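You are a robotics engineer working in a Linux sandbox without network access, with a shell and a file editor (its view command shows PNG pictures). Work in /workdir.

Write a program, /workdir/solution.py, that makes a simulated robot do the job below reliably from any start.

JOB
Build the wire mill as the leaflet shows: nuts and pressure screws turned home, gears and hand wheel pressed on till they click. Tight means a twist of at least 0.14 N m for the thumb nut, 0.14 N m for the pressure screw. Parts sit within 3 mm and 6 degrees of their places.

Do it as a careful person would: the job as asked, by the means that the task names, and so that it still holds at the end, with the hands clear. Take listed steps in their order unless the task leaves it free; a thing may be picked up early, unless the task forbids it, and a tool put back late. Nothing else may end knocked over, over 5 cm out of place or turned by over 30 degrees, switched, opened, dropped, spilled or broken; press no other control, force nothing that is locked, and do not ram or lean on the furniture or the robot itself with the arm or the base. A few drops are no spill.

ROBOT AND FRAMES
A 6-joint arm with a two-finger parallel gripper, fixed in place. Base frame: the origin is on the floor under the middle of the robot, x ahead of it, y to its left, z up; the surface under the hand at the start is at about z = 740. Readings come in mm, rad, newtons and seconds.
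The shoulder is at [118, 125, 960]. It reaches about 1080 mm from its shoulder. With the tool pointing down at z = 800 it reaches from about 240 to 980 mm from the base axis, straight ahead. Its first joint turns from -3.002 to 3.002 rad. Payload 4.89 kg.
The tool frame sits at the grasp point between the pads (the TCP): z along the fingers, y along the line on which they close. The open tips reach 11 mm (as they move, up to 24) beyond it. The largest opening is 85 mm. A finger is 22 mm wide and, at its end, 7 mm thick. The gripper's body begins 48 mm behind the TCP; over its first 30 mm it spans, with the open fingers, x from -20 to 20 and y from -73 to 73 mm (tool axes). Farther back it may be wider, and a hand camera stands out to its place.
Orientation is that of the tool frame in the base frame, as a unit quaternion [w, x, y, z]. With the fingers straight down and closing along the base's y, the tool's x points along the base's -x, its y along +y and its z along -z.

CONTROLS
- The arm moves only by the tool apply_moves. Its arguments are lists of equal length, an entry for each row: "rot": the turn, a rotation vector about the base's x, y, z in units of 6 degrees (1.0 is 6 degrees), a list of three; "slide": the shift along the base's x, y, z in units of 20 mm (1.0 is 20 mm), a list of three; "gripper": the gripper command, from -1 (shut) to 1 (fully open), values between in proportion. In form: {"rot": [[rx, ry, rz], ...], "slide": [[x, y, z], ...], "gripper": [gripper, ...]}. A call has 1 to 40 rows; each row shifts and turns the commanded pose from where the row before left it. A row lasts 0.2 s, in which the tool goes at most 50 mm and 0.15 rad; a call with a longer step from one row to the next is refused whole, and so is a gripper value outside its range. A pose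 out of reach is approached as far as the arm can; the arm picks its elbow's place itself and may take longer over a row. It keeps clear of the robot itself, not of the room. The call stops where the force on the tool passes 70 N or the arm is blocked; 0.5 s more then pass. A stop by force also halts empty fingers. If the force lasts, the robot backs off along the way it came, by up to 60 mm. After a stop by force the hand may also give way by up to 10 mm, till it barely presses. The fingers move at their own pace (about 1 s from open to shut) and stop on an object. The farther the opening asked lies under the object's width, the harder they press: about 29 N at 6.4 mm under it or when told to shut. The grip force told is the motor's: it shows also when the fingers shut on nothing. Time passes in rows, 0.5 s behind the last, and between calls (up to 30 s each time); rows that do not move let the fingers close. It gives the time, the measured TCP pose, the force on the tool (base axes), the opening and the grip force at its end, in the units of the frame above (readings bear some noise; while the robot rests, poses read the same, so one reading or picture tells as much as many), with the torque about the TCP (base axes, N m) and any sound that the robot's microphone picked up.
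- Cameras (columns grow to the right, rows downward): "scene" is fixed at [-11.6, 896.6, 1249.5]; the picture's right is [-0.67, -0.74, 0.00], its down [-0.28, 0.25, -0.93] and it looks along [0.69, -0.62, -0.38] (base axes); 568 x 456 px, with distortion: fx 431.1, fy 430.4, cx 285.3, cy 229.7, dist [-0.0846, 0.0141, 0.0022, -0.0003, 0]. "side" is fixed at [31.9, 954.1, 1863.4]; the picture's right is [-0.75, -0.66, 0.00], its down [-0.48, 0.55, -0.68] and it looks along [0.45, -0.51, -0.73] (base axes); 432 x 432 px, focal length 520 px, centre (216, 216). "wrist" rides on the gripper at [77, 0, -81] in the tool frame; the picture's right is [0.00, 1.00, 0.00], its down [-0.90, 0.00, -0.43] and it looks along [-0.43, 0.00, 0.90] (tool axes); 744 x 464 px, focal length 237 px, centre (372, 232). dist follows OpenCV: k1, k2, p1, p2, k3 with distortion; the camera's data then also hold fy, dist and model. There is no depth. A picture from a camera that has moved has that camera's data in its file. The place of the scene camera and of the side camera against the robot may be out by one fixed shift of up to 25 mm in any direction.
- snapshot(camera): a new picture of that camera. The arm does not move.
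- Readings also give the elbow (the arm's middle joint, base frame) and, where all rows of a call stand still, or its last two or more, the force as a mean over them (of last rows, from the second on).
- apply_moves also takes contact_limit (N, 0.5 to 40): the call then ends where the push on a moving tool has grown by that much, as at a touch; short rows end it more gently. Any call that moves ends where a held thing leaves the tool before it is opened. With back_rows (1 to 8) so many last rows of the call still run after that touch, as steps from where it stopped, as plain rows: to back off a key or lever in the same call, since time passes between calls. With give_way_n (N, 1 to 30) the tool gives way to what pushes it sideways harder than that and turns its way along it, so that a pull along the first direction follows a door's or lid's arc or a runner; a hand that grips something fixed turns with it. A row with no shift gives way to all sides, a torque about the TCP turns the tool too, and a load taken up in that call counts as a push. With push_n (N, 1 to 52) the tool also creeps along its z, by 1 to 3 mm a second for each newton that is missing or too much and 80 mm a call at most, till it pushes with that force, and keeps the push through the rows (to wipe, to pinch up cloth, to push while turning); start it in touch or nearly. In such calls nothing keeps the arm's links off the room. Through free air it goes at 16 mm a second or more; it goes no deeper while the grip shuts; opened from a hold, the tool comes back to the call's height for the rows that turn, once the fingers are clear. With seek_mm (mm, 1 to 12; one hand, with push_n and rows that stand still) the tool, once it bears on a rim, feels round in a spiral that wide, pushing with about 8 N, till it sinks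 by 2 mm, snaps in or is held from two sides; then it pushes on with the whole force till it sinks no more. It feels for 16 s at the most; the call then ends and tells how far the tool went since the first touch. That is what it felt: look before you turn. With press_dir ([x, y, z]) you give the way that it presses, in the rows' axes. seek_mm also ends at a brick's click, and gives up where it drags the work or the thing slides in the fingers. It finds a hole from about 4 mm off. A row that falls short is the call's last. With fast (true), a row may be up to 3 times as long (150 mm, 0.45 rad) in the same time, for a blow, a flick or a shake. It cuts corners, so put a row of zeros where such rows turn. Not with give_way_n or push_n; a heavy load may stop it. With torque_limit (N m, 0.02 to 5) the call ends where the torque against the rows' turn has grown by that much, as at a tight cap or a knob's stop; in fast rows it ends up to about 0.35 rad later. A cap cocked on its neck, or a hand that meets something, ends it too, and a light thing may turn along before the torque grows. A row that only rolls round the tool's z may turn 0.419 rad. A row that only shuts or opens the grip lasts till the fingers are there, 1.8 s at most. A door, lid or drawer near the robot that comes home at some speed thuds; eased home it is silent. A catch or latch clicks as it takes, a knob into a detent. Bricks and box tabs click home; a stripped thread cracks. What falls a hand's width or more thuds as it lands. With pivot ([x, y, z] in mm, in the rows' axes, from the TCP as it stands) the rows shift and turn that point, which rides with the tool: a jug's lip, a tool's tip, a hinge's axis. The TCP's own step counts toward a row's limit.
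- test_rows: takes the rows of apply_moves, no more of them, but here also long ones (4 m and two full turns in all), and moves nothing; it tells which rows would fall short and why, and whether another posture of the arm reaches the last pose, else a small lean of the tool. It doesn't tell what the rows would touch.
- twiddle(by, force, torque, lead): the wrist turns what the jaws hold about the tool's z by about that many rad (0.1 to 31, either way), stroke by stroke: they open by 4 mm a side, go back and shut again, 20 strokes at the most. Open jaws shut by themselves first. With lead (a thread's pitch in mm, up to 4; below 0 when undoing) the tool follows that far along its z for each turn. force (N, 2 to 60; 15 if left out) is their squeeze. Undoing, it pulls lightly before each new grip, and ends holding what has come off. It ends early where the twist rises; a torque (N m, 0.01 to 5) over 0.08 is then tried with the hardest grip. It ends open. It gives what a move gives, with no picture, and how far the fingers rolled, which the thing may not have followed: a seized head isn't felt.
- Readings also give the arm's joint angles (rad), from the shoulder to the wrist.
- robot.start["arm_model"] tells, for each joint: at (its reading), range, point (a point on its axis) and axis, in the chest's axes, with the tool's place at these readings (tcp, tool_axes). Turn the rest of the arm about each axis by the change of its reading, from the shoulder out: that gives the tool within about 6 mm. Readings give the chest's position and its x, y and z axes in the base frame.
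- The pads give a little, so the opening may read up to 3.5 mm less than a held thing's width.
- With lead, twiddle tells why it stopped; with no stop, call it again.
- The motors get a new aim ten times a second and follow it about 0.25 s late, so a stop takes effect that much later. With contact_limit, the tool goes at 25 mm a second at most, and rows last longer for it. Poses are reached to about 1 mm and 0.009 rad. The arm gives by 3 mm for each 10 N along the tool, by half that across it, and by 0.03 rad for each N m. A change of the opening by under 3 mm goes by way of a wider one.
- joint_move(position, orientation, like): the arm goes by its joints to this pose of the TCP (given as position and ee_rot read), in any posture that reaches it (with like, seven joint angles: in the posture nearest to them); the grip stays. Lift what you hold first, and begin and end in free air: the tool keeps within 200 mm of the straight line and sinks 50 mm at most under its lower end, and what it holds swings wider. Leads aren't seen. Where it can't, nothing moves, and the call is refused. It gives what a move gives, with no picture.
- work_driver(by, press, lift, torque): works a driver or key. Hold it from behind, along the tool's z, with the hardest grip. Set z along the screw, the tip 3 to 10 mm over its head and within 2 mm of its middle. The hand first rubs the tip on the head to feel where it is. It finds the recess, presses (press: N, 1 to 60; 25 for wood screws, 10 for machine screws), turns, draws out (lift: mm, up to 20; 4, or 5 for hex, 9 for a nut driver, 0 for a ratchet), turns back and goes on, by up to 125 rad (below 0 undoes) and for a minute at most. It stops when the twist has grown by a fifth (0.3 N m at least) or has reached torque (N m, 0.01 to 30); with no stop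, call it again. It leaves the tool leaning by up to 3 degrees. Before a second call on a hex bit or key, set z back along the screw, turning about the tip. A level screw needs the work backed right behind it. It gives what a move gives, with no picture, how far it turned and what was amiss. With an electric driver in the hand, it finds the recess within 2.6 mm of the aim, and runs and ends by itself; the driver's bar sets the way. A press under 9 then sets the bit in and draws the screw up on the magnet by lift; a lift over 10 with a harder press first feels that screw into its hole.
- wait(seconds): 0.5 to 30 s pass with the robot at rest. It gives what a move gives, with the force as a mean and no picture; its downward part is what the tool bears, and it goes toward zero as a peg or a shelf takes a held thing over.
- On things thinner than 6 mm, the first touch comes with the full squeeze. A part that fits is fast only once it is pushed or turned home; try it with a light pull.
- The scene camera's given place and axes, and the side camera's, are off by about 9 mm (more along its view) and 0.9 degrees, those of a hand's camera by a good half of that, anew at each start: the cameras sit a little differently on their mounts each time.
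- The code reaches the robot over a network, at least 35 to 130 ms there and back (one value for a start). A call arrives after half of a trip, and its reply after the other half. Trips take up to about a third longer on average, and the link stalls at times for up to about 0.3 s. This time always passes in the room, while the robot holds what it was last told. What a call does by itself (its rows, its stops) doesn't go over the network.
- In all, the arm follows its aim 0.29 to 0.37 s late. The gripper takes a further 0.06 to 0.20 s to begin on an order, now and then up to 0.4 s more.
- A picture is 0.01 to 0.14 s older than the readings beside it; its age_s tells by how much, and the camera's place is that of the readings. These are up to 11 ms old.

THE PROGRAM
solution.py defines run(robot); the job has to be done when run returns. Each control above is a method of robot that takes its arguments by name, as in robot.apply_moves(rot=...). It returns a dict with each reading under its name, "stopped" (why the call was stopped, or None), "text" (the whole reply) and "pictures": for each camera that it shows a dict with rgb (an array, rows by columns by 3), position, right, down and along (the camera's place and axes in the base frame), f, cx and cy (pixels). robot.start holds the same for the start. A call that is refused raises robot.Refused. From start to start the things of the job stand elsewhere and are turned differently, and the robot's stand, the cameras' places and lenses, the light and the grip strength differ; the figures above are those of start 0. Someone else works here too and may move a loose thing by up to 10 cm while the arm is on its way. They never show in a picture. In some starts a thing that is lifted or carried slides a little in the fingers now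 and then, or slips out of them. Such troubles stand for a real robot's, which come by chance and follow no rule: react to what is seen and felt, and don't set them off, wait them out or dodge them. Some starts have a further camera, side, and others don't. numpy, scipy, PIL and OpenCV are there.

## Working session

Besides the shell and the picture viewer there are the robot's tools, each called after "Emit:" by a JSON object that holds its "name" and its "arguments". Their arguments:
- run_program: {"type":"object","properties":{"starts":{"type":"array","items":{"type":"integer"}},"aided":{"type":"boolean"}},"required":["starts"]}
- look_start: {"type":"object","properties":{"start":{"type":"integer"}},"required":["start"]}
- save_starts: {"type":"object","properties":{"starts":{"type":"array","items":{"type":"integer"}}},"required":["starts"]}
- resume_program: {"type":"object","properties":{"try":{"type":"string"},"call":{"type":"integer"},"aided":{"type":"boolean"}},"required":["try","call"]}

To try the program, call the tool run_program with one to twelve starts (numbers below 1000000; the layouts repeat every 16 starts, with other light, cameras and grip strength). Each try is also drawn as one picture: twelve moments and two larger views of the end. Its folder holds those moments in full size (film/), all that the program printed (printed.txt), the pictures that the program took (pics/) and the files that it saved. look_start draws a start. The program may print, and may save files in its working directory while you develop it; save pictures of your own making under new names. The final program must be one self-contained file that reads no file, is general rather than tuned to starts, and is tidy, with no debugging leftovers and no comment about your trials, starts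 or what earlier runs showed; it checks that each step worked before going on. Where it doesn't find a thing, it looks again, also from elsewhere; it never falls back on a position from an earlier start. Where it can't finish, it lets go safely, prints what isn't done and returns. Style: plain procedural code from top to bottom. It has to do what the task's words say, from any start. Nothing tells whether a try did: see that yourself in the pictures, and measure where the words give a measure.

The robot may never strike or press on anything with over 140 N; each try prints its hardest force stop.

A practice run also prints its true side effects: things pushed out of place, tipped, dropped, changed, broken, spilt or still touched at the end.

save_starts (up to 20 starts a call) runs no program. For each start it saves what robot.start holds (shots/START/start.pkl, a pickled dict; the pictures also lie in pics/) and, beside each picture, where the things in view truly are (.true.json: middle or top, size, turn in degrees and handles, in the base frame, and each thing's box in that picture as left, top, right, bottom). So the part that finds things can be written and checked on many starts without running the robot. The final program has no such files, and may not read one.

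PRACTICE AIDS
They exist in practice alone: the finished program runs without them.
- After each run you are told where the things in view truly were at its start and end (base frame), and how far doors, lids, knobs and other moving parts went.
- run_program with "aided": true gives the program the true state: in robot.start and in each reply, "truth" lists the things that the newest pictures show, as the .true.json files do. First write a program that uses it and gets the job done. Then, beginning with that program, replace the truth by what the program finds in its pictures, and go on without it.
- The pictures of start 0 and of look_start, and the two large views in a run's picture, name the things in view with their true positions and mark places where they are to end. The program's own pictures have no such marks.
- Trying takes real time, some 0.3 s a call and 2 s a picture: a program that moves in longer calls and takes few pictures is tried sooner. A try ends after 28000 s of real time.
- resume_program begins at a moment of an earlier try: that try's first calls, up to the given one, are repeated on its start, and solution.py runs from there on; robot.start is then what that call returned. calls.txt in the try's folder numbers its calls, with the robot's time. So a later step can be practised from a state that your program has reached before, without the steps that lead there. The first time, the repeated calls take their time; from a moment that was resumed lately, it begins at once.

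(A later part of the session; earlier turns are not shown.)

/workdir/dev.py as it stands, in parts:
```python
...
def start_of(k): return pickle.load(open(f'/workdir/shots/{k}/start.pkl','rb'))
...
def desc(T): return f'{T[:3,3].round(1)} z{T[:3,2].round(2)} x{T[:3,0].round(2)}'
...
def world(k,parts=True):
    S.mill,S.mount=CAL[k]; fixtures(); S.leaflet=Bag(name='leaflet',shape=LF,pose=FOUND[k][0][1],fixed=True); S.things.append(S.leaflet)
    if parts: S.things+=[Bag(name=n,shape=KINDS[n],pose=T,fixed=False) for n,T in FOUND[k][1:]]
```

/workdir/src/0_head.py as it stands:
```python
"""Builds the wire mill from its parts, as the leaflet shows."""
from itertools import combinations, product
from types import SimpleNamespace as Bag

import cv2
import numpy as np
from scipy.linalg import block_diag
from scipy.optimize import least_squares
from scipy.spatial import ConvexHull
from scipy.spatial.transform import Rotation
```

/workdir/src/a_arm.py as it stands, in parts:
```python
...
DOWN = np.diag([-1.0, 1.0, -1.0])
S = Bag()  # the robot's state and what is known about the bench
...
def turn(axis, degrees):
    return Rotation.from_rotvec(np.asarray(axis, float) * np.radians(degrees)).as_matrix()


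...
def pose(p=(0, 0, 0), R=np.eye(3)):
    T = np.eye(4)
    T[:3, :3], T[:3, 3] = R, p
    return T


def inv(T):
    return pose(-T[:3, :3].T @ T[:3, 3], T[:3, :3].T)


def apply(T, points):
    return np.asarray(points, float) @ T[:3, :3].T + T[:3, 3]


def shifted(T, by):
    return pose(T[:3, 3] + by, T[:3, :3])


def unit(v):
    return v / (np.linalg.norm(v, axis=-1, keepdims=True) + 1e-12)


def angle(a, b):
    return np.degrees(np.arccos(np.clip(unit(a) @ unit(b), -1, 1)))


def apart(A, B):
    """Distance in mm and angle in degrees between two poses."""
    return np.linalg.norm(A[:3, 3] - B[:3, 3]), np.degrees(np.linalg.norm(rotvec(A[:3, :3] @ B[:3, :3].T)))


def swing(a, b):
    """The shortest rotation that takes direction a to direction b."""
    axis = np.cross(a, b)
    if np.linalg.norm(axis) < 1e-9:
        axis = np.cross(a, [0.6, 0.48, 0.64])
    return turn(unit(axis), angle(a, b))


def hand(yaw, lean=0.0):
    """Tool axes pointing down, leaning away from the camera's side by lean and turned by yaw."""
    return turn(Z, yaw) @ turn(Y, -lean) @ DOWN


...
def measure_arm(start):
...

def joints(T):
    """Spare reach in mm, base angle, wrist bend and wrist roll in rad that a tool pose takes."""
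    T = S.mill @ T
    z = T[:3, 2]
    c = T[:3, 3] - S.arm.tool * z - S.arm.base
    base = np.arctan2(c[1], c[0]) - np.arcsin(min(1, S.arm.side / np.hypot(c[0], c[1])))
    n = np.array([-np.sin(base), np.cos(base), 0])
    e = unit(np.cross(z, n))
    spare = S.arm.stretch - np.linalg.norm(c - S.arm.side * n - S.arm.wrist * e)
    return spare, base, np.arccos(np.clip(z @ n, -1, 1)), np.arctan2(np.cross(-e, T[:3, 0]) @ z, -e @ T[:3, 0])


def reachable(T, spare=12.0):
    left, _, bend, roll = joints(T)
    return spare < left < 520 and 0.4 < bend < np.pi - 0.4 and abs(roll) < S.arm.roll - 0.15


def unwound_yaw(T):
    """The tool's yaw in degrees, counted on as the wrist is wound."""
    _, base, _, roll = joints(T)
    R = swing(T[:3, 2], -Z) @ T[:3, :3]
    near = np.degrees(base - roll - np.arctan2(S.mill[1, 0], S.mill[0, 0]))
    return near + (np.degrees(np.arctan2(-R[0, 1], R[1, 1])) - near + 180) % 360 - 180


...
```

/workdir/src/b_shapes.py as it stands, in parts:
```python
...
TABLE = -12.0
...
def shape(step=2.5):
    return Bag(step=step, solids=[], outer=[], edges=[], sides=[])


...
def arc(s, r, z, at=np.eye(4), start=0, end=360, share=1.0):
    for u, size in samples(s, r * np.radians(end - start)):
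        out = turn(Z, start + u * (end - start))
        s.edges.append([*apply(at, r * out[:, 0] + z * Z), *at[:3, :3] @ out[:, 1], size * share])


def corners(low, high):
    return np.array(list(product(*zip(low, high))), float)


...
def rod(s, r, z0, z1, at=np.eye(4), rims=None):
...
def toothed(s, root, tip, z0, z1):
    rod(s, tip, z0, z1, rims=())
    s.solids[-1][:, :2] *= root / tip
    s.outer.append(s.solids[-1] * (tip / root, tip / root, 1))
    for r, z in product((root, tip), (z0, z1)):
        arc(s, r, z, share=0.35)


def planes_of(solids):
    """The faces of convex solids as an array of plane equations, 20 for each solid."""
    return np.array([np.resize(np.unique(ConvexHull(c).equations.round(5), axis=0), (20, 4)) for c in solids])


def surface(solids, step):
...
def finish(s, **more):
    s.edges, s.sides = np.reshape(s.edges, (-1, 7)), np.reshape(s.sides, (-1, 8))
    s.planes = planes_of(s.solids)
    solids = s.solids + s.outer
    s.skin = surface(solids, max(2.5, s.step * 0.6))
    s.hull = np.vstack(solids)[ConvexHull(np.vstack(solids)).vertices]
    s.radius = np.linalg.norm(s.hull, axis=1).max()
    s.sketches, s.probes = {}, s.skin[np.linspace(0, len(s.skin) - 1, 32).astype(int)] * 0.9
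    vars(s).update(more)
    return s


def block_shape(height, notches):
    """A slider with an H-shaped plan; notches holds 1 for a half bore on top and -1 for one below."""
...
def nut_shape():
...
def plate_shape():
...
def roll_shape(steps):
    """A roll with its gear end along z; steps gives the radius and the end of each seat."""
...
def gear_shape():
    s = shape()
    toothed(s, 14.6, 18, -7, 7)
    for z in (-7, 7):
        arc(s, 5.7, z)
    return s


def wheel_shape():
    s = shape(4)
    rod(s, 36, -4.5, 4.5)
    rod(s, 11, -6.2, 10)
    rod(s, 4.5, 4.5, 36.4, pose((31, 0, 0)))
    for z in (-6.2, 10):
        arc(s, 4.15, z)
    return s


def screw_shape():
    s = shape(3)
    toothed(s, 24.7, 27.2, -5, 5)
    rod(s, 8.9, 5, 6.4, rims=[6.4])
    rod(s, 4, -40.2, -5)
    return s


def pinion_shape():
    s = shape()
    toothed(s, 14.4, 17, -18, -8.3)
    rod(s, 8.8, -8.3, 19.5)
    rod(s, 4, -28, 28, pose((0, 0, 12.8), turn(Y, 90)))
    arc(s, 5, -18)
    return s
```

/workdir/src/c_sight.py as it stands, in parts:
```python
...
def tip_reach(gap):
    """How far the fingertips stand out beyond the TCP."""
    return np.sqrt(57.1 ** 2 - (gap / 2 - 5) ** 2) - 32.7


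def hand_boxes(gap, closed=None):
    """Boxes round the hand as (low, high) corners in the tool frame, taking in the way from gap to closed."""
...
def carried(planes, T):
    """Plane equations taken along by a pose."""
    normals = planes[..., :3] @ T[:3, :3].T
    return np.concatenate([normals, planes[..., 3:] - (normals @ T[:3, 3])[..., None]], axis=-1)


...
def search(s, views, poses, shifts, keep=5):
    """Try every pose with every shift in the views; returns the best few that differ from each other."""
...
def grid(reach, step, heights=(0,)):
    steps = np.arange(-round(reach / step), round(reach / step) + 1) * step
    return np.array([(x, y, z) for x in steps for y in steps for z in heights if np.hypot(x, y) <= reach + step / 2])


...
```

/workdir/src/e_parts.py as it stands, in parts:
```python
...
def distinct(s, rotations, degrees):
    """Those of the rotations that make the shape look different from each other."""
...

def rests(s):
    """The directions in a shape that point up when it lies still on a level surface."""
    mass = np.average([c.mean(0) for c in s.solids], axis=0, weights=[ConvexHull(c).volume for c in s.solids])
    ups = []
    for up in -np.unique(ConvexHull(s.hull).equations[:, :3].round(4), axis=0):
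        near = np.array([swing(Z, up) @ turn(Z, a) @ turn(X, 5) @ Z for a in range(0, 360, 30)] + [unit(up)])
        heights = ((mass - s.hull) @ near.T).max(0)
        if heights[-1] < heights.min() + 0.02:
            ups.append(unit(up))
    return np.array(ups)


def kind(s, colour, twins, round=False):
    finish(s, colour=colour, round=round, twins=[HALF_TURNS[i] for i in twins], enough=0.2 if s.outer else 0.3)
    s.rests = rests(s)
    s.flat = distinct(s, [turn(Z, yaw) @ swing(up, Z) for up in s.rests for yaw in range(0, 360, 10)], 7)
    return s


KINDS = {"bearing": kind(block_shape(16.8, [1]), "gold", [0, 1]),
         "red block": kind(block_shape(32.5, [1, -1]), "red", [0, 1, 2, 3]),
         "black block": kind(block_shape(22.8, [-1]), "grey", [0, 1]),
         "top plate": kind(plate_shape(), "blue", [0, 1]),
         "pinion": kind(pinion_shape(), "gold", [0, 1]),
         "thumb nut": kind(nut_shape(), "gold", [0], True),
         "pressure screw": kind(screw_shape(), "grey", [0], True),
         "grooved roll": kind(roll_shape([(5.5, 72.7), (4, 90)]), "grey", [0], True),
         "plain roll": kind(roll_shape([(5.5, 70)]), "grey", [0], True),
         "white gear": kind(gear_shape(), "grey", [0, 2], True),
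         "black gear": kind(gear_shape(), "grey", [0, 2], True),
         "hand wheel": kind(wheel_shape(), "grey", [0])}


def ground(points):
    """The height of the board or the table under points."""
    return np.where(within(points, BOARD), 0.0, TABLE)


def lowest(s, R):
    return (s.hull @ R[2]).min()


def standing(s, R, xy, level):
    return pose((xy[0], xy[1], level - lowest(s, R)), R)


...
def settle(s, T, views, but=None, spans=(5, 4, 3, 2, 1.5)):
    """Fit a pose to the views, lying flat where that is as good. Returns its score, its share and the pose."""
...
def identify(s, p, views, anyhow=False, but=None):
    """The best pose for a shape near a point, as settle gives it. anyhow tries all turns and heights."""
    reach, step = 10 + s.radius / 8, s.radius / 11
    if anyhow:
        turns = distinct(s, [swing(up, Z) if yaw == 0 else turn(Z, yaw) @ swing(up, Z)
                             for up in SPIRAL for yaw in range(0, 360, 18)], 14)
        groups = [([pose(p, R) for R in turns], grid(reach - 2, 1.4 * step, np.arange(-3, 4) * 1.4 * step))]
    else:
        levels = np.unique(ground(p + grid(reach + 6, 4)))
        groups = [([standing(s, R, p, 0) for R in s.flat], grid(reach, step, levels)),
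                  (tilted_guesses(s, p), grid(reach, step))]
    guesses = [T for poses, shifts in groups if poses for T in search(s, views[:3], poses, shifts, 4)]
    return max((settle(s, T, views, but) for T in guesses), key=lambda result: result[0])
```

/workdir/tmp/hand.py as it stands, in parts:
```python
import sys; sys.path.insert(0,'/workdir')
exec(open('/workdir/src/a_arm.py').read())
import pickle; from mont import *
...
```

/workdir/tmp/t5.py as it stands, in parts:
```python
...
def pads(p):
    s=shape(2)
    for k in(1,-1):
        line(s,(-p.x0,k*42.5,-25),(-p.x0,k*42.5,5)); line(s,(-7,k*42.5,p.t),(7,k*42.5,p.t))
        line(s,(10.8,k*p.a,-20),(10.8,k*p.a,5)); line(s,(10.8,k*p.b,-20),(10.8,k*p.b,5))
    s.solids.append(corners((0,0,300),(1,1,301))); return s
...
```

```bash
cd /workdir && python - <<'E'
p='src/a_arm.py'; t=open(p).read()
a=t.index('def joints(T):'); b=t.index('def unwound_yaw')
t=t[:a]+'''def joints(T):
    """The arm's posture at tool poses: spare reach in mm, angles in rad, and the places of its wrist and elbow."""
    T = S.mill @ T
    x, z = T[..., :3, 0], T[..., :3, 2]
    c = T[..., :3, 3] - S.arm.tool * z - S.arm.base
    base = np.arctan2(c[..., 1], c[..., 0]) - np.arcsin(np.minimum(1, S.arm.side / np.hypot(c[..., 0], c[..., 1])))
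    n = np.stack([-np.sin(base), np.cos(base), 0 * base], axis=-1)
    e = unit(np.cross(z, n))
    end = c - S.arm.side * n - S.arm.wrist * e
    spare = S.arm.stretch - np.linalg.norm(end, axis=-1)
    rise = np.sqrt(np.maximum(0, spare * (2 * S.arm.stretch - spare)))[..., None] / 2
    return Bag(spare=spare, base=base, bend=np.arccos(np.clip(np.sum(z * n, -1), -1, 1)),
               roll=np.arctan2(np.sum(np.cross(-e, x) * z, -1), np.sum(-e * x, -1)),
               chain=[c, c - S.arm.wrist * e, end, end / 2 + rise * np.cross(unit(end), n)])


def reachable(T):
    j = joints(T)
    return (j.spare > 10) & (j.spare < 600) & (abs(j.bend - np.pi / 2) < 1.15) & (abs(j.roll) < S.arm.roll - 0.15)


'''+t[b:]
t=t.replace('''    _, base, _, roll = joints(T)
    R = swing(T[:3, 2], -Z) @ T[:3, :3]
    near = np.degrees(base - roll - ''','''    j, R = joints(T), swing(T[:3, 2], -Z) @ T[:3, :3]
    near = np.degrees(j.base - j.roll - ''')
t=t.replace('''def shifted(T, by):
    return pose(T[:3, 3] + by, T[:3, :3])
''','''def shifted(T, by):
    return pose(by) @ T
''')
t=t.replace('''def apart(A, B):''','''def tilt(T):
    """How far tool poses are from pointing straight down, in degrees."""
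    return np.degrees(np.arccos(np.clip(-T[..., 2, 2], -1, 1)))


def apart(A, B):''')
open(p,'w').write(t)
p='src/b_shapes.py'; t=open(p).read()
t=t.replace('''    rod(s, 36, -4.5, 4.5)
    rod(s, 11, -6.2, 10)
    rod(s, 4.5, 4.5, 36.4, pose((31, 0, 0)))
    for z in (-6.2, 10):
        arc(s, 4.15, z)''','''    rod(s, 35.7, -3.3, 2.7)
    rod(s, 11.1, -6.2, 9.6)
    rod(s, 3.7, 2.7, 22, pose((30.2, 0, 0)), rims=())
    rod(s, 5.2, 22, 36.4, pose((30.2, 0, 0)), rims=[36.4])
    for z in (-6.2, 9.6):
        arc(s, 4.2, z)''')
t=t.replace("toothed(s, 14.6, 18, -7, 7)","toothed(s, 15, 17.9, -7, 7)")
t=t.replace('''    s.planes = planes_of(s.solids)
    solids = s.solids + s.outer
''','''    solids = s.solids + s.outer
    s.planes, s.bulk = planes_of(s.solids), planes_of(solids)
''')
t=t.replace("s.skin = surface(solids, max(2.5, s.step * 0.6))","s.skin = surface(solids, max(2.5, s.step * 0.6) if s.step < 10 else 40)")
open(p,'w').write(t)

p='src/e_parts.py'; t=open(p).read()
a=t.index('def rests(s):'); b=t.index('def ground(points)')
t=t[:a]+'''def rests(s):
    """The directions in a shape that point up when it lies still on a level surface."""
    ups = []
    for up in -np.unique(ConvexHull(s.hull).equations[:, :3].round(4), axis=0):
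        near = np.array([swing(Z, up) @ turn(Z, a) @ turn(X, 5) @ Z for a in range(0, 360, 30)] + [unit(up)])
        heights = ((s.mass - s.hull) @ near.T).max(0)
        if heights[-1] < heights.min() + 0.02:
            ups.append(unit(up))
    return np.array(ups)


def pinch(width, us, vs, azimuths=(0,), spin=1):
    """Ways to close the fingers across a part's z: the pads touch at the places (u, v), with v along z."""
    return Bag(width=width, patch=np.array(list(product(us, vs)), float), spin=spin,
               frames=[turn(Z, a - 90) for a in azimuths])


def across(radius, z0, z1):
    return pinch(2 * radius, [0], np.linspace(z0, z1, 9), range(0, 180, 30), 8)


def end_on(width, us, vs):
    """The way to close the fingers along a part's z: the pads touch at the places (x, y)."""
    return Bag(**vars(pinch(width, us, vs)) | {"frames": [turn(X, -90)]})


def block_pinches(height):
    zs = np.linspace(1 - height / 2, height / 2 - 1, 7)
    return [pinch(22.6, (-15, -12, -9, 9, 12, 15), zs), pinch(33.6, (-10, 10), zs, [90]),
            end_on(height, range(-10, 11, 4), (-12, -9, 9, 12))]


def kind(s, colour, twins, pinches, round=False):
    finish(s, colour=colour, round=round, twins=[HALF_TURNS[i] for i in twins], pinches=pinches,
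           enough=0.2 if s.outer else 0.3,
           mass=np.average([c.mean(0) for c in s.solids], axis=0, weights=[ConvexHull(c).volume for c in s.solids]))
    s.rests = rests(s)
    s.flat = distinct(s, [turn(Z, yaw) @ swing(up, Z) for up in s.rests for yaw in range(0, 360, 10)], 7)
    return s


def gear_kind():
    return kind(gear_shape(), "grey", [0, 2], [across(16, -7, 7), end_on(14, (-12, -7, 7, 12), (-7, 0, 7))], True)


KINDS = {"bearing": kind(block_shape(16.8, [1]), "gold", [0, 1], block_pinches(16.8)),
         "red block": kind(block_shape(32.5, [1, -1]), "red", [0, 1, 2, 3], block_pinches(32.5)),
         "black block": kind(block_shape(22.8, [-1]), "grey", [0, 1], block_pinches(22.8)),
         "top plate": kind(plate_shape(), "blue", [0, 1],
                           [across(8, 0, 21), pinch(57.8, range(-20, 21, 4), (-9, -5, -1))]),
         "pinion": kind(pinion_shape(), "gold", [0, 1],
                        [across(8.8, -8, 19), across(15, -18, -8.5), pinch(56, (-3, 0, 3), (10, 13, 16))]),
         "thumb nut": kind(nut_shape(), "gold", [0], [across(11, -3, 6.8), end_on(13.6, (-5, 5), (-4, 0, 4))], True),
         "pressure screw": kind(screw_shape(), "grey", [0], [across(25, -5, 5)], True),
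         "grooved roll": kind(roll_shape([(5.4, 72.9), (3.8, 90)]), "grey", [0], [across(16, -20, 20)], True),
         "plain roll": kind(roll_shape([(5.4, 69)]), "grey", [0], [across(16, -20, 20)], True),
         "white gear": gear_kind(),
         "black gear": gear_kind(),
         "hand wheel": kind(wheel_shape(), "grey", [0], [across(36, -4, 4)])}


'''+t[b:]
t=t.replace('''    guesses = [T for poses, shifts in groups if poses for T in search(s, views[:3], poses, shifts, 4)]
    return max((settle(s, T, views, but) for T in guesses), key=lambda result: result[0])''','''    ranked, best = [search(s, views[:3], poses, shifts, 10) for poses, shifts in groups if poses], None
    for rank in range(10):
        for result in [settle(s, guesses[rank], views, but) for guesses in ranked if rank < len(guesses)]:
            best = result if best is None or result[0] > best[0] else best
        if rank > 1 and not 0.7 * s.enough < best[1] < 1.8 * s.enough:
            break
    return best''')
open(p,'w').write(t)
E
cat > src/g_plan.py <<'E'


# ---------------------------------------------------------------- keeping clear of things

MAP = np.array([(-450, -800), (550, 800)])
FLOOR = np.float32(ground(np.stack(np.mgrid[slice(*MAP[:, 0]), slice(*MAP[:, 1])], axis=-1)))


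def footprint(thing):
    """The cells that a thing covers on the map of the bench, and how high it stands in each."""
    if getattr(thing, "mapped", None) is not thing.pose:
        hull = apply(thing.pose, thing.shape.hull)[:, :2]
        low, high = np.clip([hull.min(0) - 1, hull.max(0) + 2], *MAP).astype(int)
        xy = np.stack(np.mgrid[low[0]:high[0], low[1]:high[1]], axis=-1, dtype=np.float32)
        tops = np.full(xy.shape[:2], TABLE, np.float32)
        for planes in np.float32(carried(thing.shape.bulk, thing.pose)):
            up = np.where(abs(planes[:, 2]) < 1e-4, 1e-4, planes[:, 2])
            z = (0.2 - xy @ planes[:, :2].T - planes[:, 3]) / up
            top = z[..., up > 0].min(-1)
            tops = np.where(top > z[..., up < 0].max(-1), np.maximum(tops, top), tops)
        thing.mapped, thing.cells = thing.pose, (tuple(map(slice, low - MAP[0], high - MAP[0])), tops)
    return thing.cells


def relief(margin, but=()):
    """A height map of the bench with a cell for each mm, where all things are wider by a margin."""
    heights = FLOOR.copy()
    for thing in S.things:
        if thing.pose is not None and all(thing is not other for other in but):
            cells, tops = footprint(thing)
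            heights[cells] = np.maximum(heights[cells], tops)
    form = cv2.MORPH_ELLIPSE if margin < 6 else cv2.MORPH_RECT
    return cv2.dilate(heights, cv2.getStructuringElement(form, (2 * margin + 1,) * 2))


def height_over(heights, points):
    cells = np.clip(points[..., :2] + np.float32(0.5 - MAP[0]), 0, np.float32(heights.shape) - 1).astype(np.int32)
    return points[..., 2] - heights[cells[..., 0], cells[..., 1]]


def headroom(heights, poses, points):
    """How far points that ride with each of the poses stay above a height map."""
    poses = np.float32(poses)
    return height_over(heights, np.float32(points) @ poses[:, :3, :3].mT + poses[:, None, :3, 3]).min(1)


@cache
def hand_points(gap, closed):
    """Points on the hand's surface, close together on the fingertips."""
    points = []
    for low, high in hand_boxes(gap, closed):
        step, more = (3.3, 0) if high[2] > 0 else (8, 1.5) if high[2] > -47 else (12, 3)
        axes = [np.linspace(a - more, b + more, int((b - a) / step) + 2) for a, b in zip(low, high)]
        cloud = np.array(list(product(*axes)))
        points.append(cloud[((cloud == cloud[0]) | (cloud == cloud[-1])).any(1)])
    return np.float32(np.vstack(points))


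def arm_room(heights, poses):
    """How far the wrist and the forearm stay above a height map at each of the tool poses."""
    chain = [apply(inv(S.mill), link + S.arm.base) for link in joints(np.array(poses)).chain]
    centres = np.array([a + u * (b - a) for a, b in zip(chain, chain[1:]) for u in (0, 0.25, 0.5, 0.75)])
    return height_over(heights, centres[:, :, None] - 60 * SPIRAL[:70:2]).min((0, 2))


def touches(T, points, gap, closed, margin):
    """Whether the hand at T comes within a margin of any of the points."""
    p, boxes = apply(inv(T), points), hand_boxes(gap, closed)
    p = p[(p[:, 2] < 30) & (p[:, 2] > -205) & (abs(p[:, 1]) < 80)]
    return any(((p > low - margin) & (p < high + margin)).all(1).any() for low, high in boxes)


# ---------------------------------------------------------------- choosing a grasp

HOVER = 58  # how far back from a grasp the hand stops to look


def grasps(s):
    """All the ways to hold a shape: tool poses in its frame, with their pinches and how poor the hold is."""
    if not hasattr(s, "grasps"):
        poses, costs, pinches = [], [], []
        for way, lean in product(s.pinches, np.arange(0, 360, 7.5)):
            R, mass = turn(Y, lean) @ DOWN, s.mass @ way.frames[0]
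            patch = np.insert(way.patch, 1, 0, axis=1) @ R
            middle = patch.mean(0)
            for side, depth in product(range(-8, 9, 2), np.arange(-8, 20, 1.5)):
                tip = middle + (side, 0, depth)
                inside = np.minimum(tip[2] - patch[:, 2], 11 - abs(patch[:, 0] - tip[0]))
                held = patch[(inside > 0.5) & (patch[:, 2] > tip[2] - 36)]
                if len(held) > 1 and inside.max() > 1.5 and tip[2] - held[:, 2].min() > 4:
                    spread, off = np.linalg.norm(held.std(0)), np.linalg.norm((held.mean(0) - mass @ R)[::2])
                    cost = (off / 20 + abs(side) / 16 + 2 / (1 + spread) + 6 / (tip[2] - held[:, 2].min())
                            + 0.5 * (1 - len(held) / len(patch)))
                    G = pose(R @ (tip - tip_reach(way.width) * Z), R)
                    for frame, flip in product(way.frames, HALF_TURNS[:2]):
                        poses.append(pose(R=frame) @ G @ pose(R=flip))
                        costs.append(cost)
                        pinches.append(way)
        s.grasps = Bag(pose=np.float32(poses), cost=np.array(costs), pinch=pinches,
                       width=np.array([way.width for way in pinches]), fits={})
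    return s.grasps


def fits(s, i):
    """Whether the hand can take the i-th grasp without meeting the part anywhere but at its pads."""
    g = grasps(s)
    if i not in g.fits:
        slack = 5.5 if s.outer and g.width[i] > 25 else 1
        g.fits[i] = not any(touches(g.pose[i] @ pose(-back * Z), s.skin, g.width[i] + 5 + slack, g.width[i] + slack, 0)
                            for back in (-1.5, 8, 18))
    return g.fits[i]


def free_grasps(thing, costs, but=()):
    """Yields the grasps that are free where a part lies, as an index and an opening, the cheapest first."""
    g = grasps(thing.shape)
    T = np.float32(thing.pose) @ g.pose
    costs = g.cost + costs + (tilt(T) / 45) ** 2 + 2 * abs(T[:, 2, 1])
    tips = np.array([np.array(list(product((-11, 11), (-w / 2, w / 2), [tip_reach(w)]))) for w in g.width[:1]])[0]
    index = np.flatnonzero(np.isfinite(costs) & (tilt(T) < 61))
    index = index[reachable(T[index]) & reachable(T[index] @ pose(-HOVER * Z))]
    costs[index] += abs(joints(T[index]).roll - joints(S.tool).roll) / 12
    maps = [relief(margin, (thing, *but)) for margin in (4, 1)]
    options = sorted((costs[i] + 0.5 * tight, i, tight) for i in index for tight in (0, 1))
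    for _, i, tight in options:
        width = round(float(g.width[i]))
        opening = min(85, width + (15, 7)[tight] + 4 * bool(thing.shape.outer))
        if headroom(maps[tight], T[i:i + 1], corners((-11, -width / 2, 0), (11, width / 2, tip_reach(width))))[0] < 1.4:
            continue
        line = [T[i] @ pose(-back * Z) for back in (0, 10, 22, 38, HOVER)]
        if (headroom(maps[tight], line[:1], hand_points(opening, width))[0] > 1.4 and fits(thing.shape, i)
                and headroom(maps[tight], line[1:], hand_points(opening, opening)).min() > 1.4
                and arm_room(maps[0], line[::4]).min() > 8):
            yield i, opening
E
```

```text
(no output)
```

```bash
cd /workdir && python - <<'E'
p='src/g_plan.py'; t=open(p).read()
t=t[:t.index('# ---------------------------------------------------------------- choosing a grasp')]
t+='''# ---------------------------------------------------------------- choosing a grasp

HOVER = 58  # how far back from a grasp the hand stops to look


def grasps(s):
    """All the ways to hold a shape: tool poses in its frame, how poor each hold is, and its pinch."""
    poses, costs, pinches = [], [], []
    offsets = np.array(list(product(range(-8, 9, 2), [0], np.arange(-6, 19, 1.5))))
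    for way, lean in product(s.pinches, np.arange(0, 360, 7.5)):
        R = turn(Y, lean) @ DOWN
        patch = np.insert(way.patch, 1, 0, axis=1) @ R
        tips = patch.mean(0) + offsets
        depth, aside = tips[:, 2:] - patch[:, 2], abs(tips[:, :1] - patch[:, 0])
        held = (depth > 0.5) & (depth < 36) & (aside < 10.5)
        count, bite = held.sum(1) + 1e-9, (depth * held).max(1) + 1e-9
        middle = held @ patch / count[:, None]
        spread = np.sqrt(abs(held @ np.sum(patch ** 2, 1) / count - np.sum(middle ** 2, 1)))
        off = np.linalg.norm((middle - s.mass @ way.frames[0] @ R)[:, ::2], axis=1)
        cost = off / 20 + abs(offsets[:, 0]) / 12 + 2 / (1 + spread) + 8 / bite + 0.5 * (1 - count / len(patch))
        good = (count > 2.5) & (bite > 4)
        G = np.tile(pose(R=R), (good.sum(), 1, 1))
        G[:, :3, 3] = (tips[good] - tip_reach(way.width) * Z) @ R.T
        for frame, flip in product(way.frames, HALF_TURNS[:2]):
            poses.append(np.float32(pose(R=frame) @ G @ pose(R=flip)))
            costs.append(cost[good])
            pinches += [way] * len(G)
    return np.vstack(poses), np.concatenate(costs), np.array(pinches)


@cache
def hand_corners(gap, closed):
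    return np.vstack([corners(*b) for b in hand_boxes(gap, closed)])


def likely_grasps(thing, but):
    """The grasps of a part that are in reach where it lies and keep the corners of the hand free."""
    s, found = thing.shape, []
    G, cost, pinches = grasps(s)
    T = np.float32(thing.pose) @ G
    index = np.flatnonzero((tilt(T) < 61) & (abs(T[:, 2, 1]) < 0.7))
    index = index[reachable(T[index]) & reachable(T[index] @ pose(-HOVER * Z))]
    cost[index] += ((tilt(T[index]) / 45) ** 2 + 2 * abs(T[index, 2, 1])
                    + abs(joints(T[index]).roll - joints(S.tool).roll) / 12)
    for margin, wider, extra in ((4, 15, 0), (1, 7, 0.5)):
        heights = relief(margin, (thing, *but))
        for way in s.pinches:
            opening = min(85, way.width + wider + 3 * len(s.outer))
            some = index[[other is way for other in pinches[index]]]
            some = some[headroom(heights, T[some], hand_corners(opening, way.width)) > 1.4]
            found += [Bag(G=G[i].astype(float), cost=cost[i] + extra, pinch=way, opening=opening, heights=heights)
                      for i in some]
    return found


def is_free(heights, T, grasp):
    """Whether the hand can come to T along its fingers and close there."""
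    line = [T @ pose(-back * Z) for back in (0, 10, 22, 38, HOVER)]
    return (headroom(heights, line[:1], hand_points(grasp.opening, grasp.pinch.width))[0] > 1.4
            and headroom(heights, line[1:], hand_points(grasp.opening, grasp.opening)).min() > 1.4
            and arm_room(heights, line[::4]).min() > 8)


def can_take(thing, grasp):
    """Whether a grasp is free of other things and meets the part nowhere but at the pads."""
    if not hasattr(grasp, "free"):
        width = grasp.pinch.width + (5.5 if thing.shape.outer else 1)
        grasp.free = is_free(grasp.heights, thing.pose @ grasp.G, grasp) and not any(
            touches(grasp.G @ pose(-back * Z), thing.shape.skin, width + 5, width, 0) for back in (-1.5, 8, 18))
    return grasp.free


def seats_of(thing, step):
    """The poses in which a part may end, each with what it costs to choose it."""
    s = thing.shape
    spins = range(0, 360, 30) if s.round or step.name == "hand wheel" else [0]
    seats = [(step.pose @ pose(R=F @ turn(Z, a)), 3.0 * (a > 0 and not s.round)) for F in s.twins for a in spins]
    return [(seat, cost + apart(seat, thing.pose)[1] / 200) for seat, cost in seats]


def plan_step(thing, step, but=()):
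    """A grasp that takes a part straight to its place, with the seat and how far above it to let go; or None."""
    found, options, known = likely_grasps(thing, but), [], {}
    if not found:
        return None
    G, costs = np.array([grasp.G for grasp in found]), np.array([grasp.cost for grasp in found])
    for seat, extra in seats_of(thing, step):
        T = seat @ G
        index = np.flatnonzero((tilt(T) < step.lean + 1) & (abs(T[:, 2, 1]) < 0.05) & (T[:, :3, 2] @ step.way > -0.01)
                               & (abs(T[:, :3, 1] @ step.across) < 0.05))
        index = index[reachable(T[index]) & reachable(shifted(T[index], 50 * Z - step.way * step.entry))]
        options += [(cost + extra + drop / 8, i, seat, drop) for drop in np.arange(0, step.drop + 1, 2.5)
                    for i, cost in zip(index, costs[index] + (tilt(T[index]) / 45) ** 2)]
    mill = np.vstack([apply(t.pose, t.shape.skin) for t in S.things if t.built])
    loose = relief(4, [t for t in S.things if t.built] + [thing, *but])
    for _, i, seat, drop in sorted(options, key=lambda option: option[0]):
        grasp, backs = found[i], (drop, step.entry / 2, step.entry, step.entry + step.lead)
        if not getattr(grasp, "free", True):
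            continue
        T, width = seat @ grasp.G, grasp.pinch.width
        key = (T.round(2) + 0).tobytes(), width, drop
        if key not in known:
            line, opening = shifted(T, np.zeros(3)), min(85, width + 7)
            line = [shifted(T, -step.way * back) for back in backs]
            known[key] = (not any(touches(U, mill, opening, width, 1.2) for U in line[:3])
                          and headroom(loose, line, hand_points(opening, width)).min() > 3
                          and headroom(loose, [U @ inv(grasp.G) for U in line], thing.shape.skin).min() > 3
                          and arm_room(loose, line).min() > 8)
        if known[key] and can_take(thing, grasp):
            return Bag(**vars(grasp), seat=seat, drop=drop)
    return None


def free_spots(thing, but):
    """Roomy places on the mat, away from the mill's gear side, the nearest first."""
    room = cv2.distanceTransform(np.uint8(relief(1, (thing, *but)) == 0), cv2.DIST_L2, 3)
    spots, chosen = grid(380, 10)[:, :2], []
    room = room[tuple((spots - MAP[0]).astype(int).T)] - thing.shape.radius
    room[(abs(spots[:, 0]) < 85) & (spots[:, 1] < 0) & (spots[:, 1] > -200)] = 0
    merit = np.minimum(room, 35) - (np.linalg.norm(spots - thing.pose[:2, 3], axis=1) + np.hypot(*spots.T)) / 40
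    for i in np.argsort(-merit):
        if room[i] > 8 and len(chosen) < 10 and all(np.linalg.norm(spots[i] - spot) > 35 for spot in chosen):
            chosen.append(spots[i])
    return chosen


def plan_aside(thing, step, but=()):
    """A grasp that sets a part down on free mat, as near to its final attitude as can be; or None."""
    s, found, spots = thing.shape, likely_grasps(thing, but), free_spots(thing, but)
    if not found or not spots:
        return None
    G, costs = np.array([grasp.G for grasp in found]), np.array([grasp.cost for grasp in found])
    low = np.array([apply(grasp.G, hand_corners(grasp.opening, grasp.pinch.width)) for grasp in found], np.float32)
    heights, wanted, options = relief(4, (thing, *but)), [seat[2, :3] for seat, _ in seats_of(thing, step)], []
    for up in s.rests:
        R, left = swing(up, Z), min(angle(up, other) for other in wanted)
        T = pose(R=R) @ G
        index = np.flatnonzero((tilt(T) < 61) & (abs(T[:, 2, 1]) < 0.2) & ((low @ up).min(1) - lowest(s, R) > 1.4))
        options += [(cost + left / 8, i, R) for i, cost in zip(index, costs[index] + (tilt(T[index]) / 45) ** 2)]
    for _, i, R in sorted(options, key=lambda option: option[0]):
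        if can_take(thing, found[i]):
            seats = np.array([standing(s, turn(Z, yaw) @ R, xy, 0) for xy in spots for yaw in range(0, 360, 30)])
            T, start = seats @ G[i], thing.pose @ G[i]
            effort = (np.arange(len(T)) // 12 / 4 + abs(joints(T).roll - joints(start).roll) / 2
                      + np.linalg.norm(T[:, :3, 2] - start[:3, 2], axis=1))
            index = np.flatnonzero(reachable(T) & reachable(T @ pose(-HOVER * Z)))
            for k in index[effort[index].argsort()]:
                if is_free(heights, T[k], found[i]):
                    return Bag(**vars(found[i]), seat=seats[k])
    return None
'''
t=t.replace('''            line, opening = shifted(T, np.zeros(3)), min(85, width + 7)
            line = [shifted(T, -step.way * back) for back in backs]
''','''            line, opening = [shifted(T, -step.way * back) for back in backs], min(85, width + 7)
''')
open(p,'w').write(t)
p='src/0_head.py'; t=open(p).read()
t=t.replace("from itertools","from functools import cache\nfrom itertools"); open(p,'w').write(t)
E
cat > src/h_steps.py <<'E'


# ---------------------------------------------------------------- the leaflet's steps

def step(name, place, entry, lead, lean, way=-Z, across=0 * X, drop=0, R=np.eye(3), fasten=None):
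    """A part goes along way to its place. It meets the mill at entry mm from there and starts lead mm before that.
    The hand may lean so far, must not close along across, and may let go by drop mm early."""
    return Bag(name=name, pose=pose(place, R), entry=entry, lead=lead, lean=lean, way=way, across=across, drop=drop,
               fasten=fasten)


LEVEL = turn(X, 90)
CRADLED = {"grooved roll": (-145, 275, 19.6), "plain roll": (-75, 275, 19.6), "black gear": (-150, -285, 15.6),
           "white gear": (-150, -345, 15.6), "hand wheel": (-63.4, -221, 36)}
STEPS = [*[step("bearing", (0, y, 42), 76.8, 30, 8, across=X, drop=3) for y in (42, -42)],
         step("grooved roll", (0, 0, 51), 16, 90, 8, R=LEVEL),
         *[step("red block", (0, y, 67), 59.7, 30, 15, across=X, drop=5) for y in (42, -42)],
         step("plain roll", (0, 0, 84), 16, 56, 8, R=LEVEL),
         *[step("black block", (0, y, 95), 26.8, 30, 15, across=X, drop=8) for y in (42, -42)],
         step("top plate", (0, 0, 121), 25, 12, 30),
         *[step("thumb nut", (21 * side, 42 * side, 133.8), 9, 12, 15, fasten="turn") for side in (1, -1)],
         step("white gear", (0, -61.5, 84), 14.5, 12, 46, way=Y, R=LEVEL, fasten="press"),
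         step("black gear", (0, -61.5, 51), 18.4, 28, 46, way=Y, R=LEVEL, fasten="press"),
         step("hand wheel", (0, -79.2, 51), 17, 12, 46, way=Y, R=LEVEL, fasten="press"),
         *[step("pressure screw", (0, y, 152), 9.2, 12, 0, across=Y, fasten="turn") for y in (42, -42)],
         step("pinion", (0, 0, 160.5), 17.5, 12, 15)]
E
cat > tmp/t17.py <<'E'
exec(open('/workdir/dev.py').read())
def sh(T): return f'tilt{tilt(T):.0f} yaw{unwound_yaw(T):.0f}'
for k in map(int,sys.argv[1:]):
    world(k); measure_arm(start_of(k)); S.tool=pose((0,0,200),hand(0)); out=[]; t0=time.time()
    for t in S.things:
        t.built=t.name=='frame'
        if t.name in CRADLED: t.pose=pose(CRADLED[t.name],LEVEL)
        elif not t.fixed and t.shape.round and abs(t.pose[2,2])<.99: x=unit(np.cross(Z,t.pose[:3,2])); t.pose=pose(t.pose[:3,3],np.c_[x,np.cross(t.pose[:3,2],x),t.pose[:3,2]])
    for st in STEPS:
        th=[t for t in S.things if t.name==st.name and not t.built][0]; msg=st.name[:7]; t1=time.time()
        for rep in range(4):
            p=plan_step(th,st)
            if p: break
            q=plan_aside(th,st)
            if q: msg+=f' [aside w{q.pinch.width:.0f} {tilt(th.pose@q.G):.0f}>{tilt(q.seat@q.G):.0f} up{q.seat[2,2]:.1f} c{q.cost:.1f}]'; th.pose=q.seat
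            else: msg+=' BLOCKED'+desc(th.pose); break
        if p: msg+=f' w{p.pinch.width:.0f}/{p.opening:.0f} {tilt(th.pose@p.G):.0f}>{tilt(p.seat@p.G):.0f} c{p.cost:.1f}'+(f' d{p.drop}' if p.drop else '')
        if len(sys.argv)==2 and p: msg+=f' tip{(p.seat@p.G@[0,0,tip_reach(p.pinch.width),1])[:3].round(1)} {time.time()-t1:.1f}s\n'
        if len(sys.argv)==2 or not p or '[' in msg or p.cost>3 or tilt(th.pose@p.G)>31: out.append(msg)
        th.pose=st.pose; th.built=True
    print(k,f'{time.time()-t0:.0f}s',' | '.join(out))
E
python tmp/t17.py 2
```

```text
2 31s bearing w34/49 0>0 c1.5 tip[ 0.  42.  40.5] 0.7s
 | bearing w34/49 0>0 c1.6 tip[  0.  -42.   40.5] 0.5s
 | grooved w32/47 0>0 c1.2 tip[ 0. -0. 33.] 0.5s
 | red blo w34/49 0>0 c1.6 tip[ 0.  42.  68.5] 0.8s
 | red blo w34/49 0>0 c1.6 tip[  0.  -42.   68.5] 0.8s
 | plain r w32/47 0>0 c1.1 tip[ 0. -0. 66.] 0.4s
 | black b [aside w23 7>8 up1.0 c1.1] w34/49 0>0 c1.3 d7.5 tip[ 0.  42.  93.5] 2.8s
 | black b w34/49 0>0 c2.3 d2.5 tip[  0.  -42.   99.5] 0.5s
 | top pla w16/31 7>7 c1.7 tip[  0.5   0.8 124.1] 4.8s
 | thumb n w22/37 0>0 c1.3 tip[ 21.   42.  129.7] 1.0s
 | thumb n w22/37 7>7 c1.5 tip[-18.2 -42.  130. ] 0.9s
 | white g w32/50 38>38 c4.0 tip[ -0.  -59.9  85.2] 1.5s
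 | black g [aside w14 0>0 up0.0 c1.5] w32/50 30>30 c2.4 tip[  0.  -62.9  41.5] 6.7s
 | hand wh w72/85 15>15 c1.3 tip[  0.  -74.9  35.1] 1.0s
 | pressur w50/68 0>0 c1.2 tip[  0.  42. 143.] 1.2s
 | pressur w50/68 0>0 c1.2 tip[  0. -42. 143.] 0.9s
 | pinion w18/36 0>0 c1.3 tip[  0.    0.  158.5] 5.8s
```

```bash
cd /workdir && sed -i 's/across=X, drop=\([0-9]\))/across=X, drop=\1, R=SQUARE)/; s/^LEVEL = turn(X, 90)/LEVEL, SQUARE = turn(X, 90), turn(Z, 90)/' src/h_steps.py && python tmp/t17.py 2 && (python tmp/t17.py 0 1 3 4 5 6 7 > tmp/o1 & python tmp/t17.py 8 9 10 11 12 13 14 15 > tmp/o2; wait; cat tmp/o1 tmp/o2)
```

```text
2 35s bearing w23/30 0>0 c2.6 tip[ 0. 42. 42.] 0.6s
 | bearing w23/38 0>0 c1.5 d2.5 tip[  0.  -42.   37.5] 0.5s
 | grooved w32/47 0>0 c1.2 tip[ 0. -0. 33.] 0.5s
 | red blo w23/38 0>0 c1.8 tip[ 0.  42.  68.5] 0.9s
 | red blo w23/38 0>0 c1.7 tip[  0.  -42.   68.5] 0.8s
 | plain r w32/47 0>0 c1.1 tip[ 0. -0. 66.] 0.5s
 | black b w23/38 7>7 c1.8 d5.0 tip[-0.2 42.  96.5] 1.0s
 | black b w23/38 7>7 c2.3 d2.5 tip[  0.6 -42.   99.5] 0.5s
 | top pla w16/31 7>7 c1.7 tip[  0.5   0.8 124.1] 4.7s
 | thumb n w22/37 0>0 c1.3 tip[ 21.   42.  129.7] 1.0s
 | thumb n w22/37 7>7 c1.5 tip[-18.2 -42.  130. ] 1.0s
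 | white g [aside w14 0>0 up0.0 c1.5] w32/50 7>7 c1.8 tip[  0.  -65.7  69.8] 5.5s
 | black g [aside w14 0>0 up0.0 c1.5] w32/50 30>30 c2.5 tip[  0.  -63.7  42.8] 8.3s
 | hand wh w72/85 15>15 c1.3 tip[  0.  -74.9  35.1] 1.2s
 | pressur w50/68 0>0 c1.2 tip[  0.  42. 143.] 1.3s
 | pressur w50/68 0>0 c1.2 tip[  0. -42. 143.] 1.0s
 | pinion w18/36 0>0 c1.3 tip[  0.    0.  158.5] 5.9s
Still running in the background as job /tmp/bash_jobs.1000/b63416d77e8b (pid 2944).
```

```bash
cd /workdir && sleep 100; cat tmp/o1 tmp/o2; ps aux | grep t17 | head -3
```

```text
0 30s bearing [aside w23 11>23 up1.0 c2.1] w23/38 0>0 c1.5 d2.5 | thumb n [aside w22 23>24 up0.7 c2.2] w22/37 29>15 c1.9 | white g [aside w14 0>0 up0.0 c1.5] w32/50 7>7 c1.8 | black g [aside w14 0>0 up0.0 c1.5] w32/50 30>30 c2.5 | pressur BLOCKED[  83.  -197.3   40.2] z[-0.  0.  1.] x[ 1. -0.  0.]
1 42s bearing w23/38 36>0 c2.7 d2.5 | white g [aside w14 0>0 up0.0 c1.5] w32/50 7>7 c2.0 | black g [aside w14 0>0 up0.0 c1.5] w32/50 30>30 c2.5
3 30s white g [aside w14 0>0 up0.0 c1.5] w32/50 7>7 c1.8 | black g [aside w14 0>0 up0.0 c1.5] w32/50 30>30 c2.5
4 37s bearing [aside w34 28>0 up1.0 c3.6] w23/38 0>0 c1.4 d2.5 | red blo [aside w34 45>45 up-1.0 c4.0] w23/38 0>0 c1.7 | white g [aside w14 0>0 up0.0 c1.5] w32/50 7>7 c1.8 | black g [aside w14 0>0 up0.0 c1.5] w32/50 30>30 c2.5 | pinion [aside w30 12>1 up-0.3 c2.8] [aside w56 54>52 up1.0 c3.8] w18/36 0>0 c1.3
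5 38s bearing [aside w34 0>0 up1.0 c1.1] w23/38 0>0 c1.5 d2.5 | red blo [aside w34 38>53 up1.0 c2.2] w23/38 0>0 c1.7 | black b [aside w23 1>22 up1.0 c1.5] w23/38 7>7 c1.8 d5.0 | white g [aside w14 0>0 up0.0 c1.5] w32/50 7>7 c1.8 | black g [aside w14 0>0 up0.0 c1.5] w32/50 30>30 c2.5
6 30s red blo [aside w34 38>52 up-1.0 c2.6] w23/38 0>0 c1.8 | black b [aside w34 45>45 up1.0 c2.7] w23/38 7>7 c1.8 d5.0 | white g [aside w14 0>0 up0.0 c1.5] w32/50 7>7 c1.8 | black g [aside w14 0>0 up0.0 c1.5] w32/50 30>30 c2.5
7 236s bearing [aside w23 24>45 up1.0 c2.4] w23/38 0>0 c1.4 d2.5 | bearing [aside w34 0>0 up1.0 c1.0] w23/38 0>0 c1.5 d2.5 | thumb n [aside w22 30>16 up0.7 c2.6] w22/37 29>15 c1.9 | white g [aside w14 0>0 up0.0 c1.5] w32/50 7>7 c1.8 | black g [aside w14 0>0 up0.0 c1.5] [aside w14 0>0 up0.0 c0.8] [aside w14 0>0 up0.0 c0.8] [aside w14 0>0 up0.0 c0.8] | hand wh [aside w72 58>53 up0.0 c6.5] [aside w72 10>10 up0.0 c1.6] [aside w72 10>10 up0.0 c1.6] [aside w72 10>10 up0.0 c1.6]
agent     3071  0.0  0.0   4320  2624 ?        S    19:52   0:00 grep t17
```

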